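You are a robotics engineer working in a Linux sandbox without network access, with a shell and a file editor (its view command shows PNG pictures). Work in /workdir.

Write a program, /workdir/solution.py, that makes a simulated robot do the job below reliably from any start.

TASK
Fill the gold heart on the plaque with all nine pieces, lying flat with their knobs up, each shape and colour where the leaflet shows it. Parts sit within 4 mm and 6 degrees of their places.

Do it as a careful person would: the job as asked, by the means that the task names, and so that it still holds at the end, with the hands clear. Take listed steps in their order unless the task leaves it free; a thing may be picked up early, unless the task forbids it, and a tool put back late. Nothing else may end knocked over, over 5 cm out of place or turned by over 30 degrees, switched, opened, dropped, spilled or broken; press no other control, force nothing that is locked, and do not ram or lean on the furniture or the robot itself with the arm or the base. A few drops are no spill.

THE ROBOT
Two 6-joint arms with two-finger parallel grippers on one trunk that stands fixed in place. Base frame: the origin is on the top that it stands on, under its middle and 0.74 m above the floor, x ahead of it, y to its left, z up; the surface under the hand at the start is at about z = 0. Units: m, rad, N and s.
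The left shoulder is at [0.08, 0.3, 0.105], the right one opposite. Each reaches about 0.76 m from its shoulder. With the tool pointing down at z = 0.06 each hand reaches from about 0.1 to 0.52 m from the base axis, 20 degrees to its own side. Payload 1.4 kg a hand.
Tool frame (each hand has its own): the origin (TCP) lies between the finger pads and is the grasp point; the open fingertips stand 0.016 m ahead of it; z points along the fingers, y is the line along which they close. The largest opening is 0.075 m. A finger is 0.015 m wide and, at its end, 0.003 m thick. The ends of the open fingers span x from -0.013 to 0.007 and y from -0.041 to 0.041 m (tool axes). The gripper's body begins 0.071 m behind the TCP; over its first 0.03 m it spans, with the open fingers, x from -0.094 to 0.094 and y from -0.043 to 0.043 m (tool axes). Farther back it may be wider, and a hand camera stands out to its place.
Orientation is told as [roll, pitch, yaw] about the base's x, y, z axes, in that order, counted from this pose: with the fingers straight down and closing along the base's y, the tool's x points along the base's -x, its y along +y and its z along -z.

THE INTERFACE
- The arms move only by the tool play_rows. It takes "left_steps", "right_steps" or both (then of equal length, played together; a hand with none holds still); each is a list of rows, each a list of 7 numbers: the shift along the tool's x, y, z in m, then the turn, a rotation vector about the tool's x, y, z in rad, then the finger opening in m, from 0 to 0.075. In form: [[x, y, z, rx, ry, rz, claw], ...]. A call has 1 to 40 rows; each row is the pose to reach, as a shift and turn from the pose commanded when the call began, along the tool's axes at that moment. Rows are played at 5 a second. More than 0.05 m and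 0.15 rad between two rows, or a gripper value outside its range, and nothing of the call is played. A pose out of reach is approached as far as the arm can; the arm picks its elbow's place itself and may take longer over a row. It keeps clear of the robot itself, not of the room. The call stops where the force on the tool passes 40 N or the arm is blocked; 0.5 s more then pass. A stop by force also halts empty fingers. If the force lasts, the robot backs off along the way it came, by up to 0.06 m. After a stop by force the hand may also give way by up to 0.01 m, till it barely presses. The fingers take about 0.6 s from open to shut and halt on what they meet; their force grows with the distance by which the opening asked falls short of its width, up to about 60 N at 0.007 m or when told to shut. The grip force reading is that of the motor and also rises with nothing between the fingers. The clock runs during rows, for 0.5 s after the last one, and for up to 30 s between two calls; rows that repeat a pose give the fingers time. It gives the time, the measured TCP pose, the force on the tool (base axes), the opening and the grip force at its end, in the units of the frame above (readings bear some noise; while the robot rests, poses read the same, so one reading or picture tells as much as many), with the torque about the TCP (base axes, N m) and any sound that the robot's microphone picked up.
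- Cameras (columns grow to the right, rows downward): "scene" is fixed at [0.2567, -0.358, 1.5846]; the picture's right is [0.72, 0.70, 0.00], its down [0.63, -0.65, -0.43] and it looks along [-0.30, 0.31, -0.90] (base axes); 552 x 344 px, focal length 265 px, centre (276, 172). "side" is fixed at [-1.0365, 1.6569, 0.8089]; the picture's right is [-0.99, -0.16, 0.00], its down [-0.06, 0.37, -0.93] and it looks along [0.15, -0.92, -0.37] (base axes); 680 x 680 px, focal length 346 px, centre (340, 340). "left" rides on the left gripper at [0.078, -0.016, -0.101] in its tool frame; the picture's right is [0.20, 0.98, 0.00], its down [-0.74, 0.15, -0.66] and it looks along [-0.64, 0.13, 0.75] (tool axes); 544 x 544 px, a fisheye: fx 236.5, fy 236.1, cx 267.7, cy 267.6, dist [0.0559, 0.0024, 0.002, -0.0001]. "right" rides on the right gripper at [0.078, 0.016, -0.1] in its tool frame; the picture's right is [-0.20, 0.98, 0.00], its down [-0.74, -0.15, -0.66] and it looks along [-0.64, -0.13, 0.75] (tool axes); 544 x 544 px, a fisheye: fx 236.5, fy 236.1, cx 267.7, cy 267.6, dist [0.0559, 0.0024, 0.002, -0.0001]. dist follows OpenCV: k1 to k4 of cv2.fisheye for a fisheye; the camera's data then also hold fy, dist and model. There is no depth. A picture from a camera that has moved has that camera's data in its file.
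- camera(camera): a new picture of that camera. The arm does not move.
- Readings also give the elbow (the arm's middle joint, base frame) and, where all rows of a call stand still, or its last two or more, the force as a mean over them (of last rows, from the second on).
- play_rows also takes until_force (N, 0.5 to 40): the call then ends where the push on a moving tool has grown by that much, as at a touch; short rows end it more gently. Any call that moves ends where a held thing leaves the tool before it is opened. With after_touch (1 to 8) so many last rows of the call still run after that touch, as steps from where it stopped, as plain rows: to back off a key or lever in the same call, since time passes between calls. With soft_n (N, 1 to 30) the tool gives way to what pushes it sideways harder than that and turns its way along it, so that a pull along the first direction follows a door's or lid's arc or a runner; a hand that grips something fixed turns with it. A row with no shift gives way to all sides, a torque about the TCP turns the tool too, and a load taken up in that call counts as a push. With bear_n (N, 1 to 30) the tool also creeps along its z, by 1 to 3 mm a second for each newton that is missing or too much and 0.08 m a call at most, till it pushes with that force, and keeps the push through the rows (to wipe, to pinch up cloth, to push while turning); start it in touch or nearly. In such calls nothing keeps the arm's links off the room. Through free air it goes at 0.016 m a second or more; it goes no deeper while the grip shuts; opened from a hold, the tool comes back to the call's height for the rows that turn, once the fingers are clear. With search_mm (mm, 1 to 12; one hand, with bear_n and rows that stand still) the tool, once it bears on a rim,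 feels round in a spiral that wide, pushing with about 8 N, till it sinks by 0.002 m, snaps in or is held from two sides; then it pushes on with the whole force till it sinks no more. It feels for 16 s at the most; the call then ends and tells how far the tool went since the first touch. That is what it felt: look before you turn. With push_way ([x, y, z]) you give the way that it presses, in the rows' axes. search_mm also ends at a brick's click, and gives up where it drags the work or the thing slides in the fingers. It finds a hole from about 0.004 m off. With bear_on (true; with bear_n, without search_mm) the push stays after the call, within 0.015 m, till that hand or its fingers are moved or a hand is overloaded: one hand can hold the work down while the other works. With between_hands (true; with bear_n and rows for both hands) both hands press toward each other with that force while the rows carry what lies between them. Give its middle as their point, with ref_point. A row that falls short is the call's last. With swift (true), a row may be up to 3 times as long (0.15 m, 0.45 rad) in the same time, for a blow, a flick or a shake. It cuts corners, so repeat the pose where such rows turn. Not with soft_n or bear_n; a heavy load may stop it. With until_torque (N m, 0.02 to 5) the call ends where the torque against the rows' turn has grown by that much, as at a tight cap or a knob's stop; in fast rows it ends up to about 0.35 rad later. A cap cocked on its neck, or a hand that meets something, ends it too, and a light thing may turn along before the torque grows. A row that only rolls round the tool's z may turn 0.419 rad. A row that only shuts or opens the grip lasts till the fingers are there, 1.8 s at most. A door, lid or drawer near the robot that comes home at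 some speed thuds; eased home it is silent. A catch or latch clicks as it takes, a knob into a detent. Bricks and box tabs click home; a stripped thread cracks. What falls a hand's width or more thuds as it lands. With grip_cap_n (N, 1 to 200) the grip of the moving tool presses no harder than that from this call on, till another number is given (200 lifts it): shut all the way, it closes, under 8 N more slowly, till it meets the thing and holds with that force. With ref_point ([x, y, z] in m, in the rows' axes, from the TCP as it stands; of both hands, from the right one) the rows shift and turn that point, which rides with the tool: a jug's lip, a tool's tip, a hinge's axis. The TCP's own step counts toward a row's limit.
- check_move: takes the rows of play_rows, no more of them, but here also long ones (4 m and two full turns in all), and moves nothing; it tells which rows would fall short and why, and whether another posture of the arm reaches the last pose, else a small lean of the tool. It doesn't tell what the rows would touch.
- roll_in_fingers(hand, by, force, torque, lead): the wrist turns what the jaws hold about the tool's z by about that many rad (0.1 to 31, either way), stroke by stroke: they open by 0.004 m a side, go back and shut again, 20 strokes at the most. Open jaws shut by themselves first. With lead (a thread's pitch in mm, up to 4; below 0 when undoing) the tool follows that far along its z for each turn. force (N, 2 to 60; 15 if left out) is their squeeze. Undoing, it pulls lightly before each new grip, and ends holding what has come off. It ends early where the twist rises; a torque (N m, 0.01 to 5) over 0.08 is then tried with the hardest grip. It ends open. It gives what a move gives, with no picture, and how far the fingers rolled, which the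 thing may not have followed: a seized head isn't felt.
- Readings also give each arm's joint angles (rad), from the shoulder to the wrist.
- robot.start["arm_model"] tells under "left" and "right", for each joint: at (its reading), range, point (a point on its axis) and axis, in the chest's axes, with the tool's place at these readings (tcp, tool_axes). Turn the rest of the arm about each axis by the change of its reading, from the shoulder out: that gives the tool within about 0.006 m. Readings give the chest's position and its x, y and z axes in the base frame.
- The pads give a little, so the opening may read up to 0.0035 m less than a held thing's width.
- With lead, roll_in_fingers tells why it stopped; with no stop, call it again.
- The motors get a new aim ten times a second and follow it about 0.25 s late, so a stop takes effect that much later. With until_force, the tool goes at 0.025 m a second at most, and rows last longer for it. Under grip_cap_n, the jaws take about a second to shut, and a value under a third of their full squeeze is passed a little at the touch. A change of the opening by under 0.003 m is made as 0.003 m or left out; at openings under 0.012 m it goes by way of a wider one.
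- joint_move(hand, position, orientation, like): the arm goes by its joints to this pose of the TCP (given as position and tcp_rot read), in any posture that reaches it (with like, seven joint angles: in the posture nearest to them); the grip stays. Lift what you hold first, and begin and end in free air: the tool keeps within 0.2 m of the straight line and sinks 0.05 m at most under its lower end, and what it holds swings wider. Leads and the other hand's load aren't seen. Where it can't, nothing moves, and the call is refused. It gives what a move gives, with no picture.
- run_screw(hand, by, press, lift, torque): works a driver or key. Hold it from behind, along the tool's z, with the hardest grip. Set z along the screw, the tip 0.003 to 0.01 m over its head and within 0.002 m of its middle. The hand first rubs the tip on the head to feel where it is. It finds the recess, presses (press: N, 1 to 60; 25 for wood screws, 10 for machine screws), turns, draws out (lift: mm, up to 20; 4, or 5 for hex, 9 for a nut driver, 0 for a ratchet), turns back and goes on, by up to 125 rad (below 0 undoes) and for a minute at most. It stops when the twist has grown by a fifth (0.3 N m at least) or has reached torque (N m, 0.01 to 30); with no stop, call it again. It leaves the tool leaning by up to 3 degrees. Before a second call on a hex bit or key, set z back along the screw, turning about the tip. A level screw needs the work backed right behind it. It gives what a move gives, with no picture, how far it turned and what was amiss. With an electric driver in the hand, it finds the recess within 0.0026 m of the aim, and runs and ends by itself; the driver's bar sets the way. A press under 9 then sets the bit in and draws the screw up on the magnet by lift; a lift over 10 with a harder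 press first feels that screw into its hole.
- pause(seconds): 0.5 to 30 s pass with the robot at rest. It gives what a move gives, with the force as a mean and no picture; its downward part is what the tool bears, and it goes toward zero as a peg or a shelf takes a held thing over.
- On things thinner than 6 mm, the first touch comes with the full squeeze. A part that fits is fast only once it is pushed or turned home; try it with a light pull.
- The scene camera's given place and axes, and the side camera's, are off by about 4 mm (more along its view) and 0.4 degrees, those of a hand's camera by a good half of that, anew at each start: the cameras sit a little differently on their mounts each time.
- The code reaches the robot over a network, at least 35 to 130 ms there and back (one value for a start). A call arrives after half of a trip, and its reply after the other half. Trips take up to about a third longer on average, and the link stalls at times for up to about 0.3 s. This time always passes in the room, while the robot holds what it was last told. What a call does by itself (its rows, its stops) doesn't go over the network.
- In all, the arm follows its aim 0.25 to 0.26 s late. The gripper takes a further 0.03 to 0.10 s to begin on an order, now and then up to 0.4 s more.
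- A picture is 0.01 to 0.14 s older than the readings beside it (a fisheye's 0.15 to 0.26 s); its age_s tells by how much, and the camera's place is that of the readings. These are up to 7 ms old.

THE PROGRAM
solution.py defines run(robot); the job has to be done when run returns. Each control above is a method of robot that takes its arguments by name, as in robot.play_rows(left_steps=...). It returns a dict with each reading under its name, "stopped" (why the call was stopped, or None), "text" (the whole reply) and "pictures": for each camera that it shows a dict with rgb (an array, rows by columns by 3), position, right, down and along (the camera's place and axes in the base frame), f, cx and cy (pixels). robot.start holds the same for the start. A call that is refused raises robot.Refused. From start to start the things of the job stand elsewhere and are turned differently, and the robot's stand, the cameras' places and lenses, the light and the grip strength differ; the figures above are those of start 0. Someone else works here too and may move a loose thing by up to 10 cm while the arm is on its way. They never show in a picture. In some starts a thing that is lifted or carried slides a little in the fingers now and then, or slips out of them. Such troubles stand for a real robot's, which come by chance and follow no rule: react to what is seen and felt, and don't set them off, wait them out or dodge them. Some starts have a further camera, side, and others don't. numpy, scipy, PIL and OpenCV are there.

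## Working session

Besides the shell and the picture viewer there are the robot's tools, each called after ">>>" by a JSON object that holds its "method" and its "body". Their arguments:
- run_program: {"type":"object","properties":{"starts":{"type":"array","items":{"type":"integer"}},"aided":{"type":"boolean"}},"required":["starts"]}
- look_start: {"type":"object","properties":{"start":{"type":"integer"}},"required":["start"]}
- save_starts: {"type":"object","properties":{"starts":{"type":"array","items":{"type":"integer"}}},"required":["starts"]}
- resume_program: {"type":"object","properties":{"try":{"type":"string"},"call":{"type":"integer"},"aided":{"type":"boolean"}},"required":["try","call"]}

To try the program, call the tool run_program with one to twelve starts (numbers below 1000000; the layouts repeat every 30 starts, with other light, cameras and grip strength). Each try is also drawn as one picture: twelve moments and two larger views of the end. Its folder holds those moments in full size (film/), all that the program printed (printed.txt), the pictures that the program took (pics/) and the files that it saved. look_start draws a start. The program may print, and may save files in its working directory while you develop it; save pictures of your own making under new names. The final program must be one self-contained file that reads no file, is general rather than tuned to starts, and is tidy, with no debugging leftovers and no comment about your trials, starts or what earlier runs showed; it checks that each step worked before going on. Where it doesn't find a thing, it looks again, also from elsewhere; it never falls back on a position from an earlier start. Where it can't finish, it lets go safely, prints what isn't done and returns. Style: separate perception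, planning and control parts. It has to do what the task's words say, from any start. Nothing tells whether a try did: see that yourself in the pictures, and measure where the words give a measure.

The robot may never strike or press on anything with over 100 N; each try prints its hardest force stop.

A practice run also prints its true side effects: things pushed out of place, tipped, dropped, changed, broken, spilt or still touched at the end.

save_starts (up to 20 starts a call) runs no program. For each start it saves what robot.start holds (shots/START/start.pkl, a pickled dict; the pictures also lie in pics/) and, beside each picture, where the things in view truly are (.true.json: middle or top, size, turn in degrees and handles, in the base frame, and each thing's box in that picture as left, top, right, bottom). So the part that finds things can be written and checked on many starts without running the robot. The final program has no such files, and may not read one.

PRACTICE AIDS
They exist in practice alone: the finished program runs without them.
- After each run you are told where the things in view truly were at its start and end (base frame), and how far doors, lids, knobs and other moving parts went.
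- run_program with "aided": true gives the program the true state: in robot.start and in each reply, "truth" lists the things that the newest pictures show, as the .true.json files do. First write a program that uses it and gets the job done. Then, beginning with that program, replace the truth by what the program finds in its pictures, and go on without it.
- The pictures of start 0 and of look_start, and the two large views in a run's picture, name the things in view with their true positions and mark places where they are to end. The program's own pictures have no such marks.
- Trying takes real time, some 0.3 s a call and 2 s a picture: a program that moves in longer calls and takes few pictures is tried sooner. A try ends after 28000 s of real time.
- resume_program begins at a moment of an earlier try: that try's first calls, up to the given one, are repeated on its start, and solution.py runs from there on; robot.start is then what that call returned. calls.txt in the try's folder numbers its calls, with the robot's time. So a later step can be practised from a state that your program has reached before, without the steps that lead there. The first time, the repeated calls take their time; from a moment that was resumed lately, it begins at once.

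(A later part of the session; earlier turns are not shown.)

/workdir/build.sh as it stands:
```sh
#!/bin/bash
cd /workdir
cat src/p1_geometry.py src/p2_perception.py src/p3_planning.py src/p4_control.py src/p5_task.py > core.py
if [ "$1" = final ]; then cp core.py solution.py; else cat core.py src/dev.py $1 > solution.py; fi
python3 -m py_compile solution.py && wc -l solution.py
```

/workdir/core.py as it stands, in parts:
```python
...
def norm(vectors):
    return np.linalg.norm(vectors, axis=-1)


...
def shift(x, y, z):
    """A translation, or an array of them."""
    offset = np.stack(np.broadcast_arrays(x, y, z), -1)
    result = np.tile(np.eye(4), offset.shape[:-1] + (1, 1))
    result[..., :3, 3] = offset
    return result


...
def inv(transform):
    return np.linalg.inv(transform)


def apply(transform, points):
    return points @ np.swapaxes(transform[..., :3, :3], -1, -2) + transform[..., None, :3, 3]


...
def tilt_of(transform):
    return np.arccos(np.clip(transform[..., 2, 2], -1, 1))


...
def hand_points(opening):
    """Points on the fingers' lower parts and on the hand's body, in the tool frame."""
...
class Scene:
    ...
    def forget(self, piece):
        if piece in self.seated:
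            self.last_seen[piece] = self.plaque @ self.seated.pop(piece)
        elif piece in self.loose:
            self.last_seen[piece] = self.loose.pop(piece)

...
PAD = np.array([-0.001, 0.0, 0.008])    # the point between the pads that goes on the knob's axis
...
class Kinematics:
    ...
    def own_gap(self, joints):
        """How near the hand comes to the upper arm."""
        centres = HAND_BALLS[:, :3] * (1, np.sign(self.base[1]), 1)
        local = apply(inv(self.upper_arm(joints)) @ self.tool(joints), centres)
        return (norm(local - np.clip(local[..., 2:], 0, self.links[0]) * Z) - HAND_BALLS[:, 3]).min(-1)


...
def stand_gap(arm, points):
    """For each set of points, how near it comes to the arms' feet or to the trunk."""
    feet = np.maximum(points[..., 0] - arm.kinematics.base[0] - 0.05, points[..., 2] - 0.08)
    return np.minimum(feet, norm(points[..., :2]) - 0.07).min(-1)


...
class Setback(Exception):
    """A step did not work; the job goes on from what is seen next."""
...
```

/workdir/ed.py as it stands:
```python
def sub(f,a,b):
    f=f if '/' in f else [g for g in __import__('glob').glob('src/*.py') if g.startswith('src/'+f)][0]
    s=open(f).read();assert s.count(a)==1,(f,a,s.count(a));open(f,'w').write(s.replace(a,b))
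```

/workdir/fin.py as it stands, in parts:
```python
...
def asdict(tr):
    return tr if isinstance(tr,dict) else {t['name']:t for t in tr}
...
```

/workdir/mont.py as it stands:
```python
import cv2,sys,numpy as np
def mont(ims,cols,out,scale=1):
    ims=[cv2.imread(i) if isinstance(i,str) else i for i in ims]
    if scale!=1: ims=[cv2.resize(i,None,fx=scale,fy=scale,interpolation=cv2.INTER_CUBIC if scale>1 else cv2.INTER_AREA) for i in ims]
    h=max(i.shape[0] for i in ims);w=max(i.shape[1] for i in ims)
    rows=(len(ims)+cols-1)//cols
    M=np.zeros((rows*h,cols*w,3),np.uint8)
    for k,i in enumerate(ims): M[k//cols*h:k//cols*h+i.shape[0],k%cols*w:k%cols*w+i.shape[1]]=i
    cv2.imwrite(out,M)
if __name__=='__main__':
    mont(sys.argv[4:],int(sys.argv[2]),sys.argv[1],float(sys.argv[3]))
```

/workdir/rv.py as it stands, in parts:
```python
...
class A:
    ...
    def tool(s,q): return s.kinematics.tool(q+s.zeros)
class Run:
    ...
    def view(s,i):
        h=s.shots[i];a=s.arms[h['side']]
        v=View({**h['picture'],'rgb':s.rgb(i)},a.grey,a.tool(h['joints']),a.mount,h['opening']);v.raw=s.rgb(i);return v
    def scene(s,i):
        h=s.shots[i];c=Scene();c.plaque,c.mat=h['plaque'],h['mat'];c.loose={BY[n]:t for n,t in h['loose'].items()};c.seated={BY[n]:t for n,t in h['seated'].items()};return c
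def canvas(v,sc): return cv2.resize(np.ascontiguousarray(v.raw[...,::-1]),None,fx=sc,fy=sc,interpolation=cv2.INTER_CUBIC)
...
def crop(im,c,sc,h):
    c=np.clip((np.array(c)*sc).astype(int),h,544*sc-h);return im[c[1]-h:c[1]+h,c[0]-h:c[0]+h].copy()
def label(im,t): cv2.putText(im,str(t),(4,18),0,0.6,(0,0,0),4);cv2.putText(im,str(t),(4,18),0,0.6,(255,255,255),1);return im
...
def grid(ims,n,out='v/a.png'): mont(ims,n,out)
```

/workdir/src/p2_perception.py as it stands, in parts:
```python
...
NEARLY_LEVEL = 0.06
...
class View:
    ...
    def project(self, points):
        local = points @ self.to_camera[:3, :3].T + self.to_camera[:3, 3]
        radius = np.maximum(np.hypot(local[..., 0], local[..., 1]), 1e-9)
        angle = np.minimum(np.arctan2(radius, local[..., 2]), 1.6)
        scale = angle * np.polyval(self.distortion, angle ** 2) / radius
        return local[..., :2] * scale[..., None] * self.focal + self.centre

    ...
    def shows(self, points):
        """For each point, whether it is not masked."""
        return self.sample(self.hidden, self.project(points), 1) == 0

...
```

View /workdir/v/a.png

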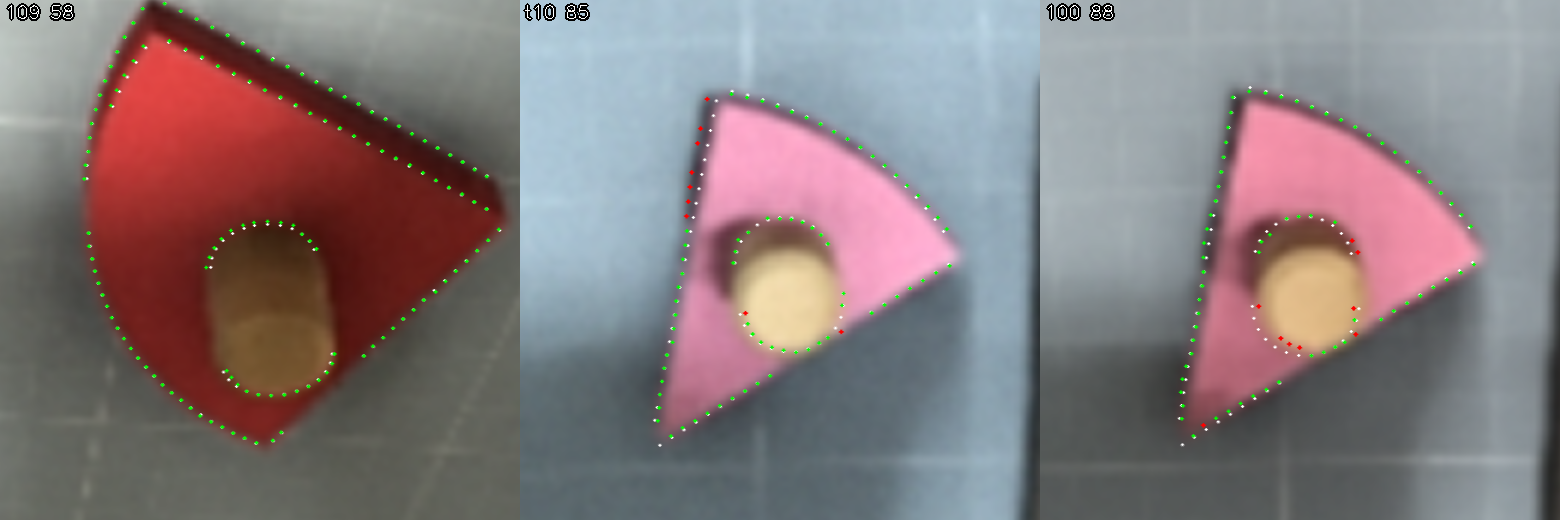

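```bash
cd /workdir && python3 - <<'E'
from ed import sub
sub('p5', """        aim = grasp
        # A leaning piece's height is less sure, so the hand first stops short of it.
        descent = [(0.026, 0.009), (0.009, 0.0)] if tilt_of(placed) > NEARLY_LEVEL else [(0.026, 0.0)]
""", """        descent = [(0.026, 0.0)]
        if tilt_of(placed) > NEARLY_LEVEL:      # a touch would tip it, so the hand stops short first and holds it higher
            descent, grasp = [(0.026, 0.008), (0.008, 0.0)], shift(0, 0, 0.003) @ grasp
        aim = grasp
""")
sub('p5', """            if abs(miss[0]) < 0.0025 and abs(miss[1]) < 0.0035 and abs(miss[2]) < 0.003:
                break
            aim = aim @ shift(*-0.6 * np.clip(apply(inv(aimed) @ view.tool, PAD[None])[0] - PAD, -0.005, 0.005))
""", """            if (np.abs(miss) < GRASP_TOLERANCE).all():
                break
            aim = aim @ shift(*-0.6 * np.clip(apply(inv(aimed) @ view.tool, PAD[None])[0] - PAD, -0.005, 0.005))
        if (np.abs(miss) > 1.7 * GRASP_TOLERANCE).any():
            scene.forget(piece)
            raise Setback(f'the fingers do not get round the knob of the {piece.name}')
""")
sub('p5', """MOVES_PER_PIECE = 14
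""", """GRASP_TOLERANCE = np.array([0.0025, 0.0035, 0.003])
MOVES_PER_PIECE = 14
""")
E
./build.sh; cat > q.py <<'E'
from rv import *
import fin
for d in sorted(glob.glob('runs/01[5-9]*')+glob.glob('runs/02*')):
    try: L=pickle.load(open(d+'/log.pkl','rb'))
    except Exception: continue
    seen={}
    for i,h in enumerate(L['shots']):
        if not h['truth']: continue
        for n,t in fin.asdict(h['truth']).items():
            if 'piece' in n and t.get('tilt',0)>60: seen.setdefault(n,[]).append((i,t))
    for n,l in seen.items(): print(d,n,[i for i,_ in l][:12],len(l),{k:v for k,v in l[0][1].items() if k not in('name',)})
E
python3 q.py
```

```text
1754 solution.py
runs/018_start10 pink quarter piece [60, 61, 62, 63, 64, 65, 66, 67, 68, 69, 70, 71] 673 {'centre': [0.296, 0.23, 0.024], 'size': [0.047, 0.067, 0.024], 'yaw': 92.0, 'tilt': 131, 'foot_top_z': [-0.003, 0.052]}
runs/018_start10 teal square piece [636, 637, 638, 639, 640, 641, 642, 643, 644, 645, 646, 647] 97 {'centre': [0.297, 0.074, 0.041], 'size': [0.067, 0.067, 0.024], 'yaw': 15.0, 'tilt': 119, 'foot_top_z': [-0.006, 0.088]}
runs/018_start25 blue quarter piece [77, 78, 79, 80, 81, 82, 83, 84, 85, 86, 87, 88] 284 {'centre': [0.483, 0.131, 0.024], 'size': [0.047, 0.067, 0.024], 'yaw': 169.0, 'tilt': 131, 'foot_top_z': [-0.003, 0.052]}
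runs/020_start10 yellow triangle piece [41] 1 {'centre': [0.153, -0.09, 0.015], 'size': [0.033, 0.066, 0.024], 'yaw': -69.0, 'tilt': 61, 'foot_top_z': [-0.021, 0.052]}
```

```bash
cd /workdir && cat > q.py <<'E'
from rv import *
import fin
ims=[]
for name,n in (('018_start10','pink quarter piece'),('018_start25','blue quarter piece')):
    r=Run(name);c=[]
    for i,h in enumerate(r.shots[:130]):
        t=fin.asdict(h['truth']).get(n)
        if t and t.get('tilt',0)>100:
            v=r.view(i);P=np.array([t['centre']]);d=norm(P[0]-v.camera[:3,3])
            if v.shows(P)[0]: c.append((d,i))
    c.sort();print(name,[(round(d,2),i) for d,i in c[:8]])
    for d,i in c[:8:2]:
        v=r.view(i);t=fin.asdict(r.shots[i]['truth'])[n]
        ims.append(label(crop(canvas(v,3),v.project(np.array([t['centre']]))[0],3,180),i))
grid(ims,4)
E
python3 q.py; grep -h "inject" runs/018_start10/notes.txt runs/018_start25/notes.txt | cut -c1-120
```

```text
018_start10 [(np.float64(0.17), 129), (np.float64(0.18), 121), (np.float64(0.19), 125), (np.float64(0.21), 81), (np.float64(0.21), 62), (np.float64(0.21), 101), (np.float64(0.21), 99), (np.float64(0.21), 120)]
018_start25 [(np.float64(0.23), 99), (np.float64(0.23), 79), (np.float64(0.23), 119), (np.float64(0.23), 98), (np.float64(0.23), 120), (np.float64(0.23), 78), (np.float64(0.24), 118), (np.float64(0.24), 80)]
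[127 p47 270s] STOPPED inject yellow triangle [261.8  27.   70.4]
[129 p47 273s] SETBACK injected slip
[166 p60 349s] STOPPED inject pink quarter [315.9 192.2  67. ]
[168 p60 352s] SETBACK injected slip
[636 p247 1860s] STOPPED inject red quarter [363.9 113.9  76.8]
[638 p247 1863s] SETBACK injected slip
[843 p316 2225s] STOPPED inject purple slanted piece [297.4 121.   49.1]
[845 p316 2228s] SETBACK injected slip
[1059 p388 2627s] STOPPED inject orange long piece [298.6  57.   64. ]
[1061 p388 2630s] SETBACK injected slip
[1404 p503 3283s] STOPPED inject blue quarter [316.4  28.1  45.1]
[1406 p503 3286s] SETBACK injected slip
[2060 p728 4722s] STOPPED inject green wedge [342.9  63.1  80.6]
[2062 p728 4725s] SETBACK injected slip
[34 p15 98s] STOPPED inject teal square [316.2 105.8  66.6]
[36 p15 102s] SETBACK injected slip
[100 p37 222s] STOPPED inject purple slanted piece [381.7 124.4  66.6]
[102 p37 226s] SETBACK injected slip
[214 p77 430s] STOPPED inject blue quarter [452.4 129.2  64.1]
[216 p77 433s] SETBACK injected slip
[829 p313 2016s] STOPPED inject pink wedge [403.  236.3  79.1]
[831 p313 2019s] SETBACK injected slip
```

View /workdir/v/a.png

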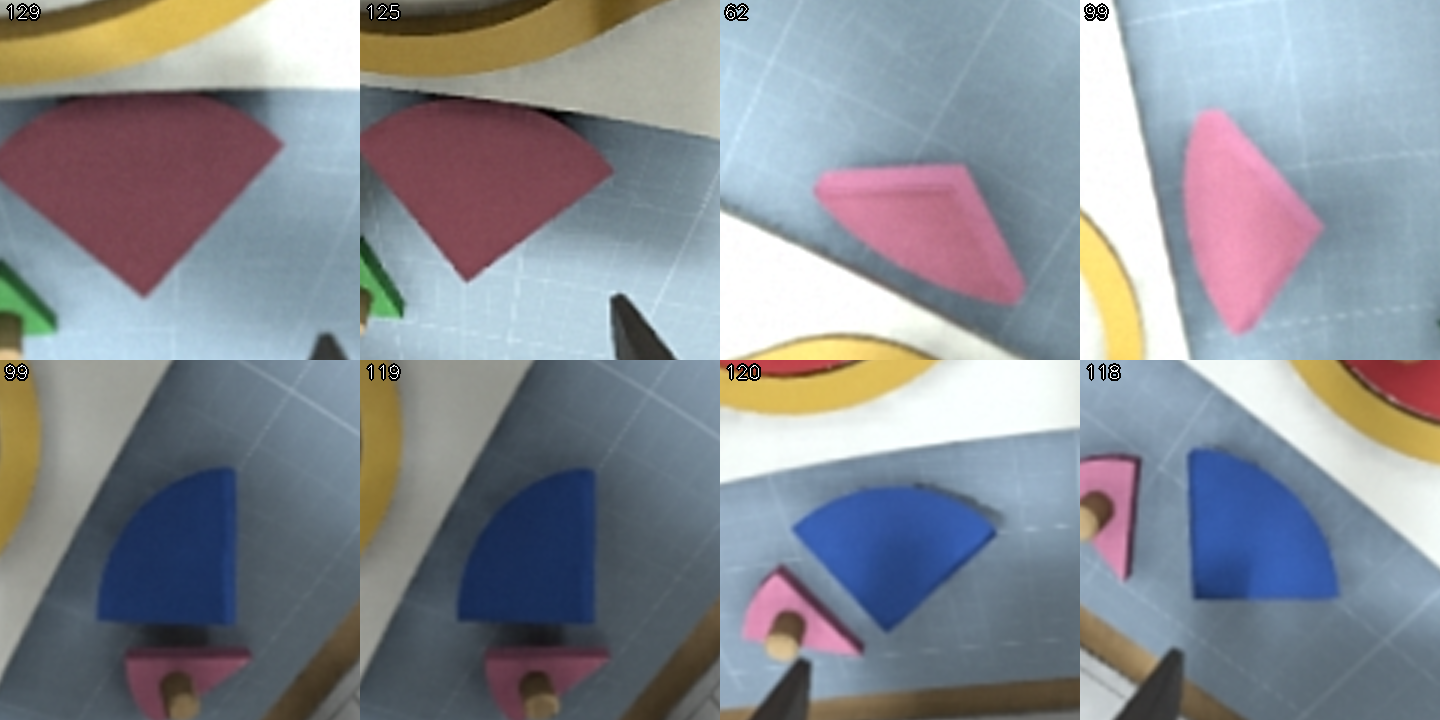

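>>> {"method": "run_program", "body": {"starts": [120,122,123,125,126,127,129,132,135,136,137,138], "aided": true}}

```text
start 120: the program ran to its end; ended at 548 s after 267 calls; force stops 0; side effects: none; picture: runs/022_start120/film.png
truly, at the start (base frame, m): heart plaque middle [0.417, 0.102, 0.019], turned 81.0 degrees; teal square piece middle [0.232, 0.359, 0.021], turned 157.0 degrees; orange long piece middle [0.49, -0.208, 0.021], turned -137.0 degrees; purple slanted piece middle [0.475, 0.405, 0.021], turned 16.0 degrees; yellow triangle piece middle [0.263, 0.239, 0.021], turned 1.0 degrees; red quarter piece middle [0.425, -0.081, 0.021], turned 138.0 degrees; pink quarter piece middle [0.22, 0.019, 0.021], turned 7.0 degrees; blue quarter piece middle [0.442, 0.276, 0.021], turned -144.0 degrees; green wedge piece middle [0.366, 0.305, 0.021], turned 15.0 degrees; pink wedge piece middle [0.502, -0.072, 0.021], turned 90.0 degrees; heart mosaic project board middle [0.379, 0.094, 0.005], turned -91.0 degrees; cardboard base middle [0.429, 0.594, 0.005], turned 97.0 degrees; heart mosaic leaflet middle [0.669, 0.094, 0.133], turned -90.0 degrees
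truly, at the end (base frame, m): heart plaque middle [0.417, 0.102, 0.019], turned 81.0 degrees; teal square piece middle [0.459, 0.095, 0.034], turned 81.0 degrees; orange long piece middle [0.413, 0.136, 0.034], turned 82.0 degrees; purple slanted piece middle [0.406, 0.085, 0.034], turned -98.0 degrees; yellow triangle piece middle [0.417, 0.05, 0.034], turned 81.0 degrees; red quarter piece middle [0.363, 0.076, 0.034], turned 82.0 degrees; pink quarter piece middle [0.383, 0.048, 0.034], turned 81.0 degrees; blue quarter piece middle [0.401, 0.163, 0.034], turned 81.0 degrees; green wedge piece middle [0.375, 0.159, 0.034], turned 80.0 degrees; pink wedge piece middle [0.371, 0.125, 0.034], turned 82.0 degrees; cardboard base middle [0.429, 0.594, 0.005], turned 97.0 degrees; heart mosaic project board middle [0.379, 0.094, 0.005], turned -91.0 degrees
All nine pieces lie in the heart.

start 122: the program ran to its end; ended at 589 s after 292 calls; force stops 0; side effects: none; picture: runs/022_start122/film.png
truly, at the start (base frame, m): heart plaque middle [0.412, 0.145, 0.019], turned -90.0 degrees; teal square piece middle [0.203, 0.458, 0.02], turned -64.0 degrees; orange long piece middle [0.351, -0.196, 0.021], turned 94.0 degrees; purple slanted piece middle [0.37, 0.498, 0.021], turned 123.0 degrees; yellow triangle piece middle [0.234, -0.067, 0.021], turned 40.0 degrees; red quarter piece middle [0.384, -0.038, 0.021], turned 9.0 degrees; pink quarter piece middle [0.228, 0.355, 0.021], turned -46.0 degrees; blue quarter piece middle [0.497, 0.324, 0.021], turned -89.0 degrees; green wedge piece middle [0.387, 0.312, 0.021], turned -8.0 degrees; pink wedge piece middle [0.534, -0.031, 0.021], turned 164.0 degrees; heart mosaic project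 board middle [0.381, 0.156, 0.005], turned -89.0 degrees; heart mosaic leaflet middle [0.669, 0.144, 0.133], turned -90.0 degrees; cardboard base middle [0.444, 0.644, 0.005], turned 74.0 degrees; desk caddy project board middle [0.372, 0.144, -0.28], turned -90.0 degrees
truly, at the end (base frame, m): heart plaque middle [0.412, 0.145, 0.019], turned -90.0 degrees; teal square piece middle [0.369, 0.145, 0.034], turned -90.0 degrees; orange long piece middle [0.42, 0.111, 0.034], turned -90.0 degrees; purple slanted piece middle [0.42, 0.162, 0.034], turned 90.0 degrees; yellow triangle piece middle [0.404, 0.196, 0.034], turned -89.0 degrees; red quarter piece middle [0.461, 0.179, 0.034], turned -90.0 degrees; pink quarter piece middle [0.437, 0.203, 0.034], turned -90.0 degrees; blue quarter piece middle [0.438, 0.086, 0.034], turned -90.0 degrees; green wedge piece middle [0.461, 0.094, 0.034], turned -90.0 degrees; pink wedge piece middle [0.462, 0.13, 0.034], turned -89.0 degrees; heart mosaic project board middle [0.381, 0.156, 0.005], turned -89.0 degrees; cardboard base middle [0.444, 0.644, 0.005], turned 74.0 degrees; heart mosaic leaflet middle [0.669, 0.144, 0.133], turned -90.0 degrees
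[69 p27 173s] SETBACK the orange long piece needs another grasp
[219 p83 448s] SETBACK the pink wedge needs another grasp
All nine pieces lie in the heart.

start 123: the program ran to its end; ended at 511 s after 258 calls; force stops 0; side effects: none; picture: runs/022_start123/film.png
truly, at the start (base frame, m): heart plaque middle [0.289, 0.094, 0.019], turned -90.0 degrees; teal square piece middle [0.175, 0.446, 0.021], turned 145.0 degrees; orange long piece middle [0.423, -0.192, 0.021], turned 89.0 degrees; purple slanted piece middle [0.32, 0.441, 0.021], turned -63.0 degrees; yellow triangle piece middle [0.211, -0.067, 0.021], turned -27.0 degrees; red quarter piece middle [0.289, -0.087, 0.021], turned -102.0 degrees; pink quarter piece middle [0.213, 0.291, 0.021], turned 118.0 degrees; blue quarter piece middle [0.469, 0.128, 0.021], turned 174.0 degrees; green wedge piece middle [0.348, 0.243, 0.021], turned 59.0 degrees; pink wedge piece middle [0.47, -0.061, 0.021], turned -156.0 degrees; heart mosaic project board middle [0.334, 0.094, 0.005], turned -90.0 degrees; heart mosaic leaflet middle [0.619, 0.094, 0.133], turned -90.0 degrees; cardboard base middle [0.196, 0.594, 0.005], turned 107.0 degrees; desk caddy project board middle [0.322, 0.094, -0.28], turned -90.0 degrees
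truly, at the end (base frame, m): heart plaque middle [0.289, 0.094, 0.019], turned -90.0 degrees; teal square piece middle [0.247, 0.094, 0.034], turned 90.0 degrees; orange long piece middle [0.297, 0.061, 0.034], turned -90.0 degrees; purple slanted piece middle [0.297, 0.111, 0.034], turned -90.0 degrees; yellow triangle piece middle [0.281, 0.144, 0.034], turned -90.0 degrees; red quarter piece middle [0.338, 0.128, 0.034], turned -91.0 degrees; pink quarter piece middle [0.314, 0.151, 0.034], turned -90.0 degrees; blue quarter piece middle [0.314, 0.036, 0.034], turned -91.0 degrees; green wedge piece middle [0.339, 0.042, 0.034], turned -90.0 degrees; pink wedge piece middle [0.339, 0.079, 0.034], turned -90.0 degrees; cardboard base middle [0.196, 0.594, 0.005], turned 107.0 degrees; heart mosaic project board middle [0.334, 0.094, 0.005], turned -90.0 degrees; heart mosaic leaflet middle [0.619, 0.094, 0.133], turned -90.0 degrees
All nine pieces lie in the heart.

start 125: the program ran to its end; ended at 582 s after 286 calls; force stops 0; side effects: none; picture: runs/022_start125/film.png
truly, at the start (base frame, m): heart plaque middle [0.287, 0.058, 0.019], turned -89.0 degrees; teal square piece middle [0.232, 0.378, 0.021], turned 81.0 degrees; orange long piece middle [0.291, -0.246, 0.021], turned 115.0 degrees; purple slanted piece middle [0.377, 0.437, 0.022], turned 11.0 degrees; yellow triangle piece middle [0.237, -0.095, 0.021], turned 125.0 degrees; red quarter piece middle [0.372, -0.11, 0.021], turned -106.0 degrees; pink quarter piece middle [0.227, 0.231, 0.021], turned 5.0 degrees; blue quarter piece middle [0.458, 0.148, 0.021], turned 135.0 degrees; green wedge piece middle [0.437, 0.261, 0.021], turned 164.0 degrees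; pink wedge piece middle [0.455, -0.038, 0.021], turned 161.0 degrees; heart mosaic project board middle [0.332, 0.059, 0.005], turned -89.0 degrees; cardboard base middle [0.285, 0.534, 0.005], turned 91.0 degrees; heart mosaic leaflet middle [0.628, 0.04, 0.133], turned -90.0 degrees
truly, at the end (base frame, m): heart plaque middle [0.287, 0.058, 0.019], turned -89.0 degrees; teal square piece middle [0.245, 0.058, 0.034], turned 1.0 degrees; orange long piece middle [0.296, 0.025, 0.034], turned -89.0 degrees; purple slanted piece middle [0.296, 0.076, 0.034], turned -89.0 degrees; yellow triangle piece middle [0.277, 0.109, 0.034], turned -89.0 degrees; red quarter piece middle [0.336, 0.094, 0.034], turned -90.0 degrees; pink quarter piece middle [0.311, 0.117, 0.034], turned -87.0 degrees; blue quarter piece middle [0.314, 0.0, 0.034], turned -90.0 degrees; green wedge piece middle [0.337, 0.007, 0.034], turned -90.0 degrees; pink wedge piece middle [0.337, 0.044, 0.034], turned -90.0 degrees; cardboard base middle [0.285, 0.534, 0.005], turned 91.0 degrees; heart mosaic project board middle [0.332, 0.059, 0.005], turned -89.0 degrees
[242 p87 492s] NOT SEATED 0
All nine pieces lie in the heart.

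start 126: the program ran to its end; ended at 526 s after 249 calls; force stops 0; side effects: none; picture: runs/022_start126/film.png
truly, at the start (base frame, m): heart plaque middle [0.339, -0.006, 0.019], turned -90.0 degrees; teal square piece middle [0.23, 0.312, 0.021], turned 154.0 degrees; orange long piece middle [0.438, -0.293, 0.021], turned 172.0 degrees; purple slanted piece middle [0.481, 0.266, 0.021], turned 105.0 degrees; yellow triangle piece middle [0.267, -0.243, 0.021], turned 142.0 degrees; red quarter piece middle [0.497, -0.138, 0.021], turned -100.0 degrees; pink quarter piece middle [0.222, 0.188, 0.021], turned 90.0 degrees; blue quarter piece middle [0.494, 0.099, 0.021], turned -1.0 degrees; green wedge piece middle [0.422, 0.19, 0.021], turned 65.0 degrees; pink wedge piece middle [0.527, -0.009, 0.021], turned -71.0 degrees; cardboard base middle [0.345, 0.475, 0.005], turned 85.0 degrees; heart mosaic project board middle [0.384, -0.006, 0.005], turned -90.0 degrees; heart mosaic leaflet middle [0.675, 0.061, 0.133], turned -90.0 degrees
truly, at the end (base frame, m): heart plaque middle [0.339, -0.006, 0.019], turned -90.0 degrees; teal square piece middle [0.297, -0.006, 0.034], turned 0.0 degrees; orange long piece middle [0.347, -0.039, 0.034], turned -90.0 degrees; purple slanted piece middle [0.348, 0.011, 0.034], turned 90.0 degrees; yellow triangle piece middle [0.33, 0.044, 0.034], turned -90.0 degrees; red quarter piece middle [0.388, 0.028, 0.034], turned -90.0 degrees; pink quarter piece middle [0.364, 0.051, 0.034], turned -89.0 degrees; blue quarter piece middle [0.365, -0.065, 0.034], turned -92.0 degrees; green wedge piece middle [0.389, -0.059, 0.034], turned -91.0 degrees; pink wedge piece middle [0.389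, -0.021, 0.034], turned -90.0 degrees; cardboard base middle [0.345, 0.475, 0.005], turned 85.0 degrees; heart mosaic project board middle [0.384, -0.006, 0.005], turned -90.0 degrees
All nine pieces lie in the heart.

start 127: the program ran to its end; ended at 536 s after 270 calls; force stops 0; side effects: none; picture: runs/022_start127/film.png
truly, at the start (base frame, m): heart plaque middle [0.289, 0.044, 0.019], turned -90.0 degrees; teal square piece middle [0.236, 0.373, 0.021], turned -121.0 degrees; orange long piece middle [0.328, -0.279, 0.021], turned 155.0 degrees; purple slanted piece middle [0.358, 0.427, 0.022], turned 170.0 degrees; yellow triangle piece middle [0.242, -0.149, 0.021], turned -20.0 degrees; red quarter piece middle [0.452, -0.007, 0.021], turned -156.0 degrees; pink quarter piece middle [0.16, 0.201, 0.02], turned -71.0 degrees; blue quarter piece middle [0.458, 0.263, 0.021], turned -51.0 degrees; green wedge piece middle [0.35, 0.245, 0.021], turned 175.0 degrees; pink wedge piece middle [0.347, -0.117, 0.021], turned 5.0 degrees; cardboard base middle [0.292, 0.519, 0.005], turned 90.0 degrees; heart mosaic project board middle [0.334, 0.044, 0.005], turned -90.0 degrees; heart mosaic leaflet middle [0.619, 0.044, 0.133], turned -90.0 degrees
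truly, at the end (base frame, m): heart plaque middle [0.289, 0.044, 0.019], turned -90.0 degrees; teal square piece middle [0.247, 0.044, 0.034], turned 180.0 degrees; orange long piece middle [0.297, 0.011, 0.034], turned -90.0 degrees; purple slanted piece middle [0.298, 0.061, 0.034], turned 90.0 degrees; yellow triangle piece middle [0.28, 0.094, 0.034], turned -90.0 degrees; red quarter piece middle [0.339, 0.079, 0.034], turned -90.0 degrees; pink quarter piece middle [0.314, 0.103, 0.034], turned -87.0 degrees; blue quarter piece middle [0.314, -0.015, 0.034], turned -92.0 degrees; green wedge piece middle [0.339, -0.009, 0.034], turned -92.0 degrees; pink wedge piece middle [0.339, 0.029, 0.034], turned -90.0 degrees; cardboard base middle [0.292, 0.519, 0.005], turned 90.0 degrees; heart mosaic project board middle [0.334, 0.044, 0.005], turned -90.0 degrees
[228 p84 448s] NOT SEATED 0
All nine pieces lie in the heart.

start 129: the program ran to its end; ended at 524 s after 253 calls; force stops 0; side effects: none; picture: runs/022_start129/film.png
truly, at the start (base frame, m): heart plaque middle [0.339, -0.006, 0.019], turned -90.0 degrees; teal square piece middle [0.265, 0.386, 0.018], turned -29.0 degrees; orange long piece middle [0.419, -0.371, 0.021], turned -122.0 degrees; purple slanted piece middle [0.405, 0.33, 0.021], turned -5.0 degrees; yellow triangle piece middle [0.219, -0.196, 0.021], turned 76.0 degrees; red quarter piece middle [0.51, -0.059, 0.021], turned 126.0 degrees; pink quarter piece middle [0.281, 0.19, 0.021], turned -83.0 degrees; blue quarter piece middle [0.529, 0.129, 0.021], turned -175.0 degrees; green wedge piece middle [0.433, 0.196, 0.021], turned -81.0 degrees; pink wedge piece middle [0.392, -0.211, 0.021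], turned -141.0 degrees; cardboard base middle [0.398, 0.502, 0.005], turned 91.0 degrees; heart mosaic project board middle [0.384, -0.006, 0.005], turned -90.0 degrees; heart mosaic leaflet middle [0.673, -0.019, 0.133], turned -91.0 degrees
truly, at the end (base frame, m): heart plaque middle [0.339, -0.006, 0.019], turned -90.0 degrees; teal square piece middle [0.297, -0.006, 0.034], turned -90.0 degrees; orange long piece middle [0.347, -0.039, 0.034], turned -90.0 degrees; purple slanted piece middle [0.348, 0.011, 0.034], turned -90.0 degrees; yellow triangle piece middle [0.33, 0.044, 0.034], turned -90.0 degrees; red quarter piece middle [0.39, 0.029, 0.034], turned -90.0 degrees; pink quarter piece middle [0.364, 0.051, 0.034], turned -89.0 degrees; blue quarter piece middle [0.365, -0.065, 0.034], turned -91.0 degrees; green wedge piece middle [0.39, -0.058, 0.034], turned -91.0 degrees; pink wedge piece middle [0.39, -0.021, 0.034], turned -89.0 degrees; cardboard base middle [0.398, 0.502, 0.005], turned 91.0 degrees; heart mosaic project board middle [0.384, -0.006, 0.005], turned -90.0 degrees
All nine pieces lie in the heart.

start 132: the program ran to its end; ended at 534 s after 260 calls; force stops 0; side effects: none; picture: runs/022_start132/film.png
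truly, at the start (base frame, m): heart plaque middle [0.339, 0.044, 0.019], turned -90.0 degrees; teal square piece middle [0.251, 0.378, 0.021], turned 96.0 degrees; orange long piece middle [0.441, -0.276, 0.021], turned -149.0 degrees; purple slanted piece middle [0.475, 0.352, 0.021], turned -75.0 degrees; yellow triangle piece middle [0.264, -0.19, 0.021], turned -166.0 degrees; red quarter piece middle [0.39, -0.138, 0.021], turned -60.0 degrees; pink quarter piece middle [0.233, 0.206, 0.021], turned -19.0 degrees; blue quarter piece middle [0.432, 0.223, 0.021], turned 154.0 degrees; green wedge piece middle [0.509, -0.007, 0.021], turned -143.0 degrees; pink wedge piece middle [0.525, -0.167, 0.021], turned 122.0 degrees; cardboard base middle [0.42, 0.515, 0.005], turned 89.0 degrees; heart mosaic project board middle [0.384, 0.044, 0.005], turned -90.0 degrees; heart mosaic leaflet middle [0.671, 0.024, 0.133], turned -90.0 degrees
truly, at the end (base frame, m): heart plaque middle [0.339, 0.044, 0.019], turned -90.0 degrees; teal square piece middle [0.297, 0.044, 0.034], turned 0.0 degrees; orange long piece middle [0.348, 0.011, 0.034], turned -90.0 degrees; purple slanted piece middle [0.348, 0.061, 0.034], turned -90.0 degrees; yellow triangle piece middle [0.33, 0.094, 0.034], turned -90.0 degrees; red quarter piece middle [0.388, 0.078, 0.034], turned -90.0 degrees; pink quarter piece middle [0.364, 0.101, 0.034], turned -89.0 degrees; blue quarter piece middle [0.365, -0.014, 0.034], turned -90.0 degrees; green wedge piece middle [0.39, -0.004, 0.034], turned -90.0 degrees; pink wedge piece middle [0.389, 0.029, 0.034], turned -90.0 degrees; cardboard base middle [0.42, 0.515, 0.005], turned 89.0 degrees; heart mosaic project board middle [0.384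, 0.044, 0.005], turned -90.0 degrees
All nine pieces lie in the heart.

start 135: the program ran to its end; ended at 607 s after 295 calls; force stops 0; side effects: none; picture: runs/022_start135/film.png
truly, at the start (base frame, m): heart plaque middle [0.337, 0.085, 0.019], turned -89.0 degrees; teal square piece middle [0.271, 0.391, 0.021], turned -156.0 degrees; orange long piece middle [0.417, -0.22, 0.021], turned -18.0 degrees; purple slanted piece middle [0.431, 0.419, 0.021], turned -172.0 degrees; yellow triangle piece middle [0.269, -0.149, 0.021], turned 123.0 degrees; red quarter piece middle [0.516, -0.014, 0.021], turned 96.0 degrees; pink quarter piece middle [0.269, 0.264, 0.021], turned 97.0 degrees; blue quarter piece middle [0.481, 0.275, 0.021], turned -39.0 degrees; green wedge piece middle [0.37, 0.296, 0.021], turned 49.0 degrees; pink wedge piece middle [0.425, -0.118, 0.021], turned -6.0 degrees; heart mosaic project board middle [0.382, 0.086, 0.005], turned -89.0 degrees; heart mosaic leaflet middle [0.669, 0.094, 0.133], turned -90.0 degrees; cardboard base middle [0.264, 0.597, 0.005], turned 80.0 degrees; desk caddy project board middle [0.372, 0.094, -0.28], turned -90.0 degrees
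truly, at the end (base frame, m): heart plaque middle [0.336, 0.085, 0.019], turned -89.0 degrees; teal square piece middle [0.294, 0.085, 0.034], turned 91.0 degrees; orange long piece middle [0.345, 0.052, 0.034], turned -89.0 degrees; purple slanted piece middle [0.345, 0.102, 0.034], turned 91.0 degrees; yellow triangle piece middle [0.327, 0.136, 0.034], turned -89.0 degrees; red quarter piece middle [0.385, 0.12, 0.034], turned -90.0 degrees; pink quarter piece middle [0.361, 0.143, 0.034], turned -89.0 degrees; blue quarter piece middle [0.362, 0.028, 0.034], turned -90.0 degrees; green wedge piece middle [0.388, 0.034, 0.034], turned -89.0 degrees; pink wedge piece middle [0.387, 0.071, 0.034], turned -89.0 degrees; cardboard base middle [0.264, 0.597, 0.005], turned 80.0 degrees; heart mosaic project board middle [0.382, 0.086, 0.005], turned -89.0 degrees
All nine pieces lie in the heart.

start 136: the program ran to its end; ended at 579 s after 282 calls; force stops 0; side effects: none; picture: runs/022_start136/film.png
truly, at the start (base frame, m): heart plaque middle [0.287, 0.036, 0.019], turned -91.0 degrees; teal square piece middle [0.224, 0.282, 0.021], turned -123.0 degrees; orange long piece middle [0.412, -0.298, 0.021], turned 68.0 degrees; purple slanted piece middle [0.398, 0.353, 0.021], turned 108.0 degrees; yellow triangle piece middle [0.149, -0.145, 0.018], turned -59.0 degrees; red quarter piece middle [0.347, -0.153, 0.021], turned -16.0 degrees; pink quarter piece middle [0.235, 0.183, 0.021], turned 82.0 degrees; blue quarter piece middle [0.447, 0.135, 0.021], turned 22.0 degrees; green wedge piece middle [0.344, 0.245, 0.021], turned 34.0 degrees; pink wedge piece middle [0.476, -0.092, 0.021], turned -56.0 degrees; cardboard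 base middle [0.266, 0.505, 0.005], turned 89.0 degrees; heart mosaic project board middle [0.332, 0.035, 0.005], turned -91.0 degrees; heart mosaic leaflet middle [0.624, 0.02, 0.133], turned -89.0 degrees
truly, at the end (base frame, m): heart plaque middle [0.287, 0.036, 0.019], turned -91.0 degrees; teal square piece middle [0.245, 0.036, 0.034], turned 179.0 degrees; orange long piece middle [0.294, 0.002, 0.034], turned -91.0 degrees; purple slanted piece middle [0.295, 0.053, 0.034], turned 89.0 degrees; yellow triangle piece middle [0.28, 0.087, 0.034], turned -91.0 degrees; red quarter piece middle [0.337, 0.07, 0.034], turned -90.0 degrees; pink quarter piece middle [0.314, 0.094, 0.034], turned -90.0 degrees; blue quarter piece middle [0.311, -0.023, 0.034], turned -92.0 degrees; green wedge piece middle [0.336, -0.016, 0.034], turned -91.0 degrees; pink wedge piece middle [0.337, 0.02, 0.034], turned -91.0 degrees; cardboard base middle [0.266, 0.505, 0.005], turned 89.0 degrees; heart mosaic project board middle [0.332, 0.035, 0.005], turned -91.0 degrees
All nine pieces lie in the heart.

start 137: the program ran to its end; ended at 715 s after 329 calls; force stops 0; side effects: none; picture: runs/022_start137/film.png
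truly, at the start (base frame, m): heart plaque middle [0.435, -0.011, 0.019], turned 178.0 degrees; teal square piece middle [0.202, 0.282, 0.021], turned -177.0 degrees; orange long piece middle [0.481, -0.268, 0.021], turned -13.0 degrees; purple slanted piece middle [0.437, 0.351, 0.021], turned -66.0 degrees; yellow triangle piece middle [0.222, -0.21, 0.021], turned 107.0 degrees; red quarter piece middle [0.357, -0.192, 0.021], turned 66.0 degrees; pink quarter piece middle [0.221, 0.17, 0.021], turned 109.0 degrees; blue quarter piece middle [0.474, 0.179, 0.021], turned -39.0 degrees; green wedge piece middle [0.373, 0.143, 0.021], turned 120.0 degrees; pink wedge piece middle [0.503, -0.169, 0.021], turned -137.0 degrees; cardboard base middle [0.32, 0.486, 0.005], turned 106.0 degrees; heart mosaic project board middle [0.375, -0.011, 0.005], turned -89.0 degrees; heart mosaic leaflet middle [0.669, -0.006, 0.133], turned -90.0 degrees
truly, at the end (base frame, m): heart plaque middle [0.435, -0.011, 0.019], turned 178.0 degrees; teal square piece middle [0.436, 0.031, 0.034], turned -2.0 degrees; orange long piece middle [0.401, -0.018, 0.034], turned 178.0 degrees; purple slanted piece middle [0.452, -0.02, 0.034], turned 178.0 degrees; yellow triangle piece middle [0.486, -0.004, 0.034], turned 178.0 degrees; red quarter piece middle [0.467, -0.061, 0.034], turned 178.0 degrees; pink quarter piece middle [0.493, -0.039, 0.034], turned 178.0 degrees; blue quarter piece middle [0.376, -0.035, 0.034], turned 178.0 degrees; green wedge piece middle [0.385, -0.061, 0.034], turned 178.0 degrees; pink wedge piece middle [0.418, -0.061, 0.034], turned 178.0 degrees; cardboard base middle [0.32, 0.486, 0.005], turned 106.0 degrees; heart mosaic project board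 middle [0.375, -0.011, 0.005], turned -89.0 degrees
[38 p18 113s] SETBACK the fingers do not get round the knob of the teal square
[46 p21 135s] SETBACK the teal square is not under the hand
[164 p63 389s] NOT CONFIRMED yellow triangle
All nine pieces lie in the heart.

start 138: the program ran to its end; ended at 606 s after 307 calls; force stops 0; side effects: none; picture: runs/022_start138/film.png
truly, at the start (base frame, m): heart plaque middle [0.289, -0.006, 0.019], turned -90.0 degrees; teal square piece middle [0.175, 0.261, 0.021], turned -7.0 degrees; orange long piece middle [0.3, -0.294, 0.021], turned 105.0 degrees; purple slanted piece middle [0.384, 0.336, 0.021], turned -25.0 degrees; yellow triangle piece middle [0.211, -0.178, 0.021], turned -160.0 degrees; red quarter piece middle [0.445, -0.116, 0.021], turned 177.0 degrees; blue quarter piece middle [0.33, 0.186, 0.021], turned -115.0 degrees; green wedge piece middle [0.44, 0.022, 0.021], turned -24.0 degrees; pink wedge piece middle [0.347, -0.206, 0.021], turned -6.0 degrees; cardboard base middle [0.284, 0.497, 0.005], turned 86.0 degrees; heart mosaic project board middle [0.334, -0.006, 0.005], turned -90.0 degrees; heart mosaic leaflet middle [0.624, -0.012, 0.133], turned -89.0 degrees
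truly, at the end (base frame, m): heart plaque middle [0.289, -0.006, 0.019], turned -90.0 degrees; teal square piece middle [0.247, -0.006, 0.034], turned -90.0 degrees; orange long piece middle [0.298, -0.039, 0.034], turned -89.0 degrees; purple slanted piece middle [0.298, 0.012, 0.034], turned -88.0 degrees; yellow triangle piece middle [0.282, 0.045, 0.034], turned -88.0 degrees; red quarter piece middle [0.34, 0.03, 0.034], turned -87.0 degrees; pink quarter piece middle [0.315, 0.053, 0.034], turned -88.0 degrees; blue quarter piece middle [0.315, -0.065, 0.034], turned -92.0 degrees; green wedge piece middle [0.34, -0.059, 0.034], turned -90.0 degrees; pink wedge piece middle [0.339, -0.021, 0.034], turned -89.0 degrees; cardboard base middle [0.284, 0.497, 0.005], turned 86.0 degrees; heart mosaic project board middle [0.334, -0.006, 0.005], turned -90.0 degrees
[251 p90 502s] NOT CONFIRMED blue quarter
All nine pieces lie in the heart.
```

```bash
cd /workdir && cat > worst.sh <<'E'
#!/bin/bash
python3 fin.py "$@" | awk '/^runs/{if(n)printf "%s %s/%s/%s  ",substr(n,6),m,y,t;n=$1;m=0;y=0;t=0;next}{for(i=1;i<=NF;i++){if($i=="mid"&&$(i+1)>m)m=$(i+1);if($i=="yaw"){v=$(i+1)<0?-$(i+1):$(i+1);if(v>y)y=v};if($i=="tilt"&&$(i+1)>t)t=$(i+1)}}END{print substr(n,6),m"/"y"/"t}'
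E
chmod +x worst.sh; ./worst.sh 022; sed -n 1,22p runs/022_start137/notes.txt | cut -c1-150; grep -B6 -A3 "NOT CONF" runs/022_start137/notes.txt | cut -c1-150;  grep -B8 -A3 "NOT CONF" runs/022_start138/notes.txt | cut -c1-150
```

```text
022_start120 2.5/1.0/0  022_start122 2.3/1.0/0  022_start123 2.3/1/0  022_start125 2.5/2.0/0  022_start126 2.4/2/0  022_start127 2.4/3.0/0  022_start129 2.1/1.0/0  022_start132 2.8/1.0/0  022_start135 2.2/1/0  022_start136 2.2/1.0/0  022_start137 2.7/0/0  022_start138 2.3/3.0/0
[27 p13 80s] ===== teal square left spot None cost 4.63
[30 p14 97s] pick change [-4.7 -1.3 -2.1  0.   0.  -8.7] 0.96 0.96
[32 p15 102s] grasp miss [ -6.2  18.7 -13.8] 0.99 0.9
[34 p16 105s] grasp miss [ -6.1  18.6 -13.8] 0.99 0.9
[36 p17 109s] grasp miss [ -6.   18.5 -14.1] 1.0 0.91
[38 p18 113s] grasp miss [ -6.   18.5 -14.2] 0.99 0.9
[38 p18 113s] SETBACK the fingers do not get round the knob of the teal square
[42 p19 122s] ===== teal square left spot None cost 6.13
[44 p20 129s] pick change [ 1.6 -0.3  0.4  0.   0.  -7.4] 0.99 0.93
[46 p21 135s] 0.42 0.28
[46 p21 135s] SETBACK the teal square is not under the hand
[50 p22 144s] ===== teal square left spot None cost 6.84
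[52 p23 156s] pick change [  0.1  -1.    0.   15.3 -18.2  10.8] 0.98 0.98
[54 p24 162s] grasp miss [ 4.2 -0.8 -6.9] 0.98 0.62
[56 p25 164s] grasp miss [-0.5  0.8  0.2] 1.0 0.64
[59 p26 168s]       held 1.0 0.74 False False False
[62 p27 178s]       held 0.99 0.73 False False False
[64 p28 181s]       held 0.99 0.73 False False False
[64 p28 181s]    crossing [ 1.2  0.3  0.5 13.9 -8.3 -2.2] above 7.85
[65 p28 183s] dipped [ -3.3   0.2   5.6  15.4 157.8  -4.5]
[66 p28 185s] dipped [ -2.6   0.3   4.5  18.4 156.1  -2.7]
[67 p28 188s] pushed [  1.4  -1.1   2.7   0.  170.1  -9.9]
[162 p62 386s]       flat purple slanted piece 0.94 0.89 [ 0.4  1.3  0.5  1.7 26.  -8. ] 1.01
[162 p62 386s]       flat yellow triangle 0.88 0.71 [-3.7  3.4  0.5 -9.4 16.9 24.4] 0.89
[164 p63 389s]       flat teal square 0.98 0.82 [-0.2 -0.6  0.4  4.8  2.8 -2.8] 0.58
[164 p63 389s]       flat orange long piece 0.99 0.93 [ 0.6 -0.4  0.4  1.2  8.5 -2.8] 0.67
[164 p63 389s]       flat purple slanted piece 0.93 0.89 [ 0.7  1.6  0.8  8.2 28.2 -9.8] 1.41
[164 p63 389s]       flat yellow triangle 0.9 0.78 [-3.5  3.7  0.8 -6.8 16.  22. ] 1.17
[164 p63 389s] NOT CONFIRMED yellow triangle
[166 p64 392s] ===== yellow triangle right spot None cost 3.72
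[168 p65 400s] pick change [-1.   0.8 -0.9  0.   0.  -5. ] 0.79 0.86
[170 p66 406s] grasp miss [2.5 1.8 1.1] 0.82 0.46
[251 p90 502s]       flat teal square 0.93 0.81 [  0.1  -0.9   0.3  15.4 -12.9   2.9] 0.82
[251 p90 502s]       flat orange long piece 0.94 0.85 [ -0.6   0.1   0.2  19.1 -16.3  61.2] 0.75
[251 p90 502s]       flat purple slanted piece 0.96 0.91 [ -1.   -0.9   0.7 -12.8 -35.1  39.5] 1.53
[251 p90 502s]       flat yellow triangle 0.93 0.77 [  0.1  -0.2   1.   -6.8 -26.6  34. ] 1.49
[251 p90 502s]       flat pink quarter 0.99 0.93 [-0.6 -0.7  0.8  3.5  9.8 39.6] 1.01
[251 p90 502s]       flat red quarter 0.95 0.85 [ -2.1   0.4   0.6  -5.  -16.9  42.9] 1.1
[251 p90 502s]       flat blue quarter 0.96 0.78 [  0.2   3.4   0.4   5.1   4.  103.2] 0.54
[251 p90 502s]       flat pink wedge 0.97 0.74 [-2.4 -1.   0.9  7.2 15.  17.6] 1.31
[251 p90 502s] NOT CONFIRMED blue quarter
[254 p91 512s] ===== blue quarter right spot None cost 0.14
[256 p92 515s] pick change [-1.6  1.1 -1.7  0.   0.  -6.2] 0.94 0.91
[258 p93 519s] grasp miss [-1.5 -1.4 -2.3] 0.94 0.54
```

```bash
cd /workdir && cat > q.py <<'E'
from rv import *
r=Run('022_start137');a=r.arms['left'];k=a.kinematics
for m in r.log['moves']:
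    if 28<=m['call']<=56 and m['side']=='left':
        print(m['call'],'goal',np.degrees(m['path'][-1]),'end-goal',np.degrees(m['end']-m['path'][-1]),'own',(k.own_gap(m['path']).min()*1e3).round(),(k.own_gap(m['end'])*1e3).round(),'stand',(stand_gap(a,apply(a.tool(m['end']),hand_points(0.028)))*1e3).round(),a.tool(m['end'])[:3,3]*1e3)
print(a.zeros*1e3,np.degrees(k.low),np.degrees(k.high))
ims=[label(canvas(r.view(i),1),i) for i in (13,14,19,20)];grid(ims,4)
E
python3 q.py; ls runs/022_start137 runs/022_start137/film; sed -n 30,33p runs/022_start137/calls.txt | cut -c1-300
```

```text
29 goal [ -4.3 -26.4 120.4  86.3  16.9  85.3] end-goal [-0.4 -0.5 -0.   0.  -0.1 -0.8] own 24.0 23.0 stand 57.0 [215.6 279.5  81.1]
31 goal [ -5.  -25.8 130.1  76.1  16.9  85.1] end-goal [ 0.3 -2.  -1.7 -1.5  0.3 -0.1] own 14.0 26.0 stand 62.0 [228.9 276.9  49.9]
33 goal [ -4.5 -26.5 131.7  75.3  16.9  85.7] end-goal [ 0.1 -1.7 -3.  -1.1  0.3 -0.4] own 10.0 26.0 stand 62.0 [229.4 277.4  49.3]
35 goal [ -3.6 -26.8 132.9  74.6  16.9  86.4] end-goal [-0.3 -2.2 -3.6 -0.8  0.8 -0.7] own 9.0 25.0 stand 61.0 [229.4 277.4  49.2]
37 goal [ -3.  -27.2 134.   74.2  16.9  87.5] end-goal [-0.3 -2.7 -3.8 -0.7  1.1 -1. ] own 8.0 24.0 stand 59.0 [228.  278.5  47.3]
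39 goal [ -3.1 -25.1 123.1  75.8  18.1  86.7] end-goal [ 0.3 -0.5  0.5 -0.2  0.4  0.4] own 31.0 43.0 stand 79.0 [248.  277.2  66.4]
40 goal [ -2.8 -26.  119.7  80.   18.4  87.1] end-goal [-0.2  0.  -0.2 -0.1 -0.1 -0.1] own 44.0 48.0 stand 85.0 [249.  276.8  85.7]
41 goal [ 13.1 -22.5 106.2  96.2   2.  -28.2] end-goal [-0.1  0.4 -0.2  0.1  0.5  0.1] own 24.0 44.0 stand 76.0 [205.7 301.6 137.7]
43 goal [ -8.7 -30.4 122.7  81.3 -12.2 -52. ] end-goal [ 0.5 -0.9  0.3 -0.2  0.4  0.3] own 21.0 20.0 stand 55.0 [209.7 275.8  80.6]
45 goal [ -8.7 -28.6 131.6  70.4 -12.2 -51.6] end-goal [ 0.1 -0.2 -0.2 -0.1 -0.1  0. ] own 17.0 18.0 stand 13.0 [213.3 275.6  38.6]
47 goal [ -8.3 -22.4 123.3  71.9 -12.2 -51.3] end-goal [ 0.   0.2 -0.  -0.2 -0.   0. ] own 31.0 46.0 stand 33.0 [241.9 271.4  58.1]
48 goal [ -8.3 -23.  118.1  77.7 -12.2 -51.2] end-goal [-0.2  0.1 -0.1  0.3 -0.1 -0.1] own 47.0 51.0 stand 58.0 [241.2 271.4  83.2]
49 goal [-16.7 -13.2 100.   95.7   1.   44.6] end-goal [ 0.1 -0.   0.2  0.   0.1 -0.2] own 29.0 72.0 stand 99.0 [237.3 271.5 137.2]
51 goal [ 11.  -15.2 117.4  86.   11.6 -19. ] end-goal [-0.5  0.3 -0.1 -0.4 -0.6  0.6] own 25.0 37.0 stand 73.0 [200.9 276.5  77.8]
53 goal [ 10.4 -15.2 124.9  77.2  11.1 -20.5] end-goal [-0.4 -0.2  0.2 -0.2 -0.1 -0.3] own 26.0 29.0 stand 56.0 [196.3 273.   45.3]
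55 goal [ 11.5 -13.4 125.7  74.9  12.1 -18.8] end-goal [-0.5  0.1 -0.  -0.1 -0.4 -0.4] own 26.0 26.0 stand 48.0 [199.5 275.   37.6]
[-28.1  -0.7  -7.9 -36.  -17.6 -55.2] [-173.   -88.   -11.8  -74.2  -88.  -118. ] [148.  118.  161.2 101.8  88.  118. ]
runs/022_start137:
calls.txt
film
film.png
log.pkl
notes.txt
pics
printed.txt
solution.py

runs/022_start137/film:
00_0s.png
01_24s.png
02_80s.png
03_109s.png
04_138s.png
05_188s.png
06_242s.png
07_305s.png
08_383s.png
09_479s.png
10_592s.png
11_715s.png
30 96.8 s camera
31 102.0 s play_rows
32 102.1 s camera
33 105.2 s play_rows
```

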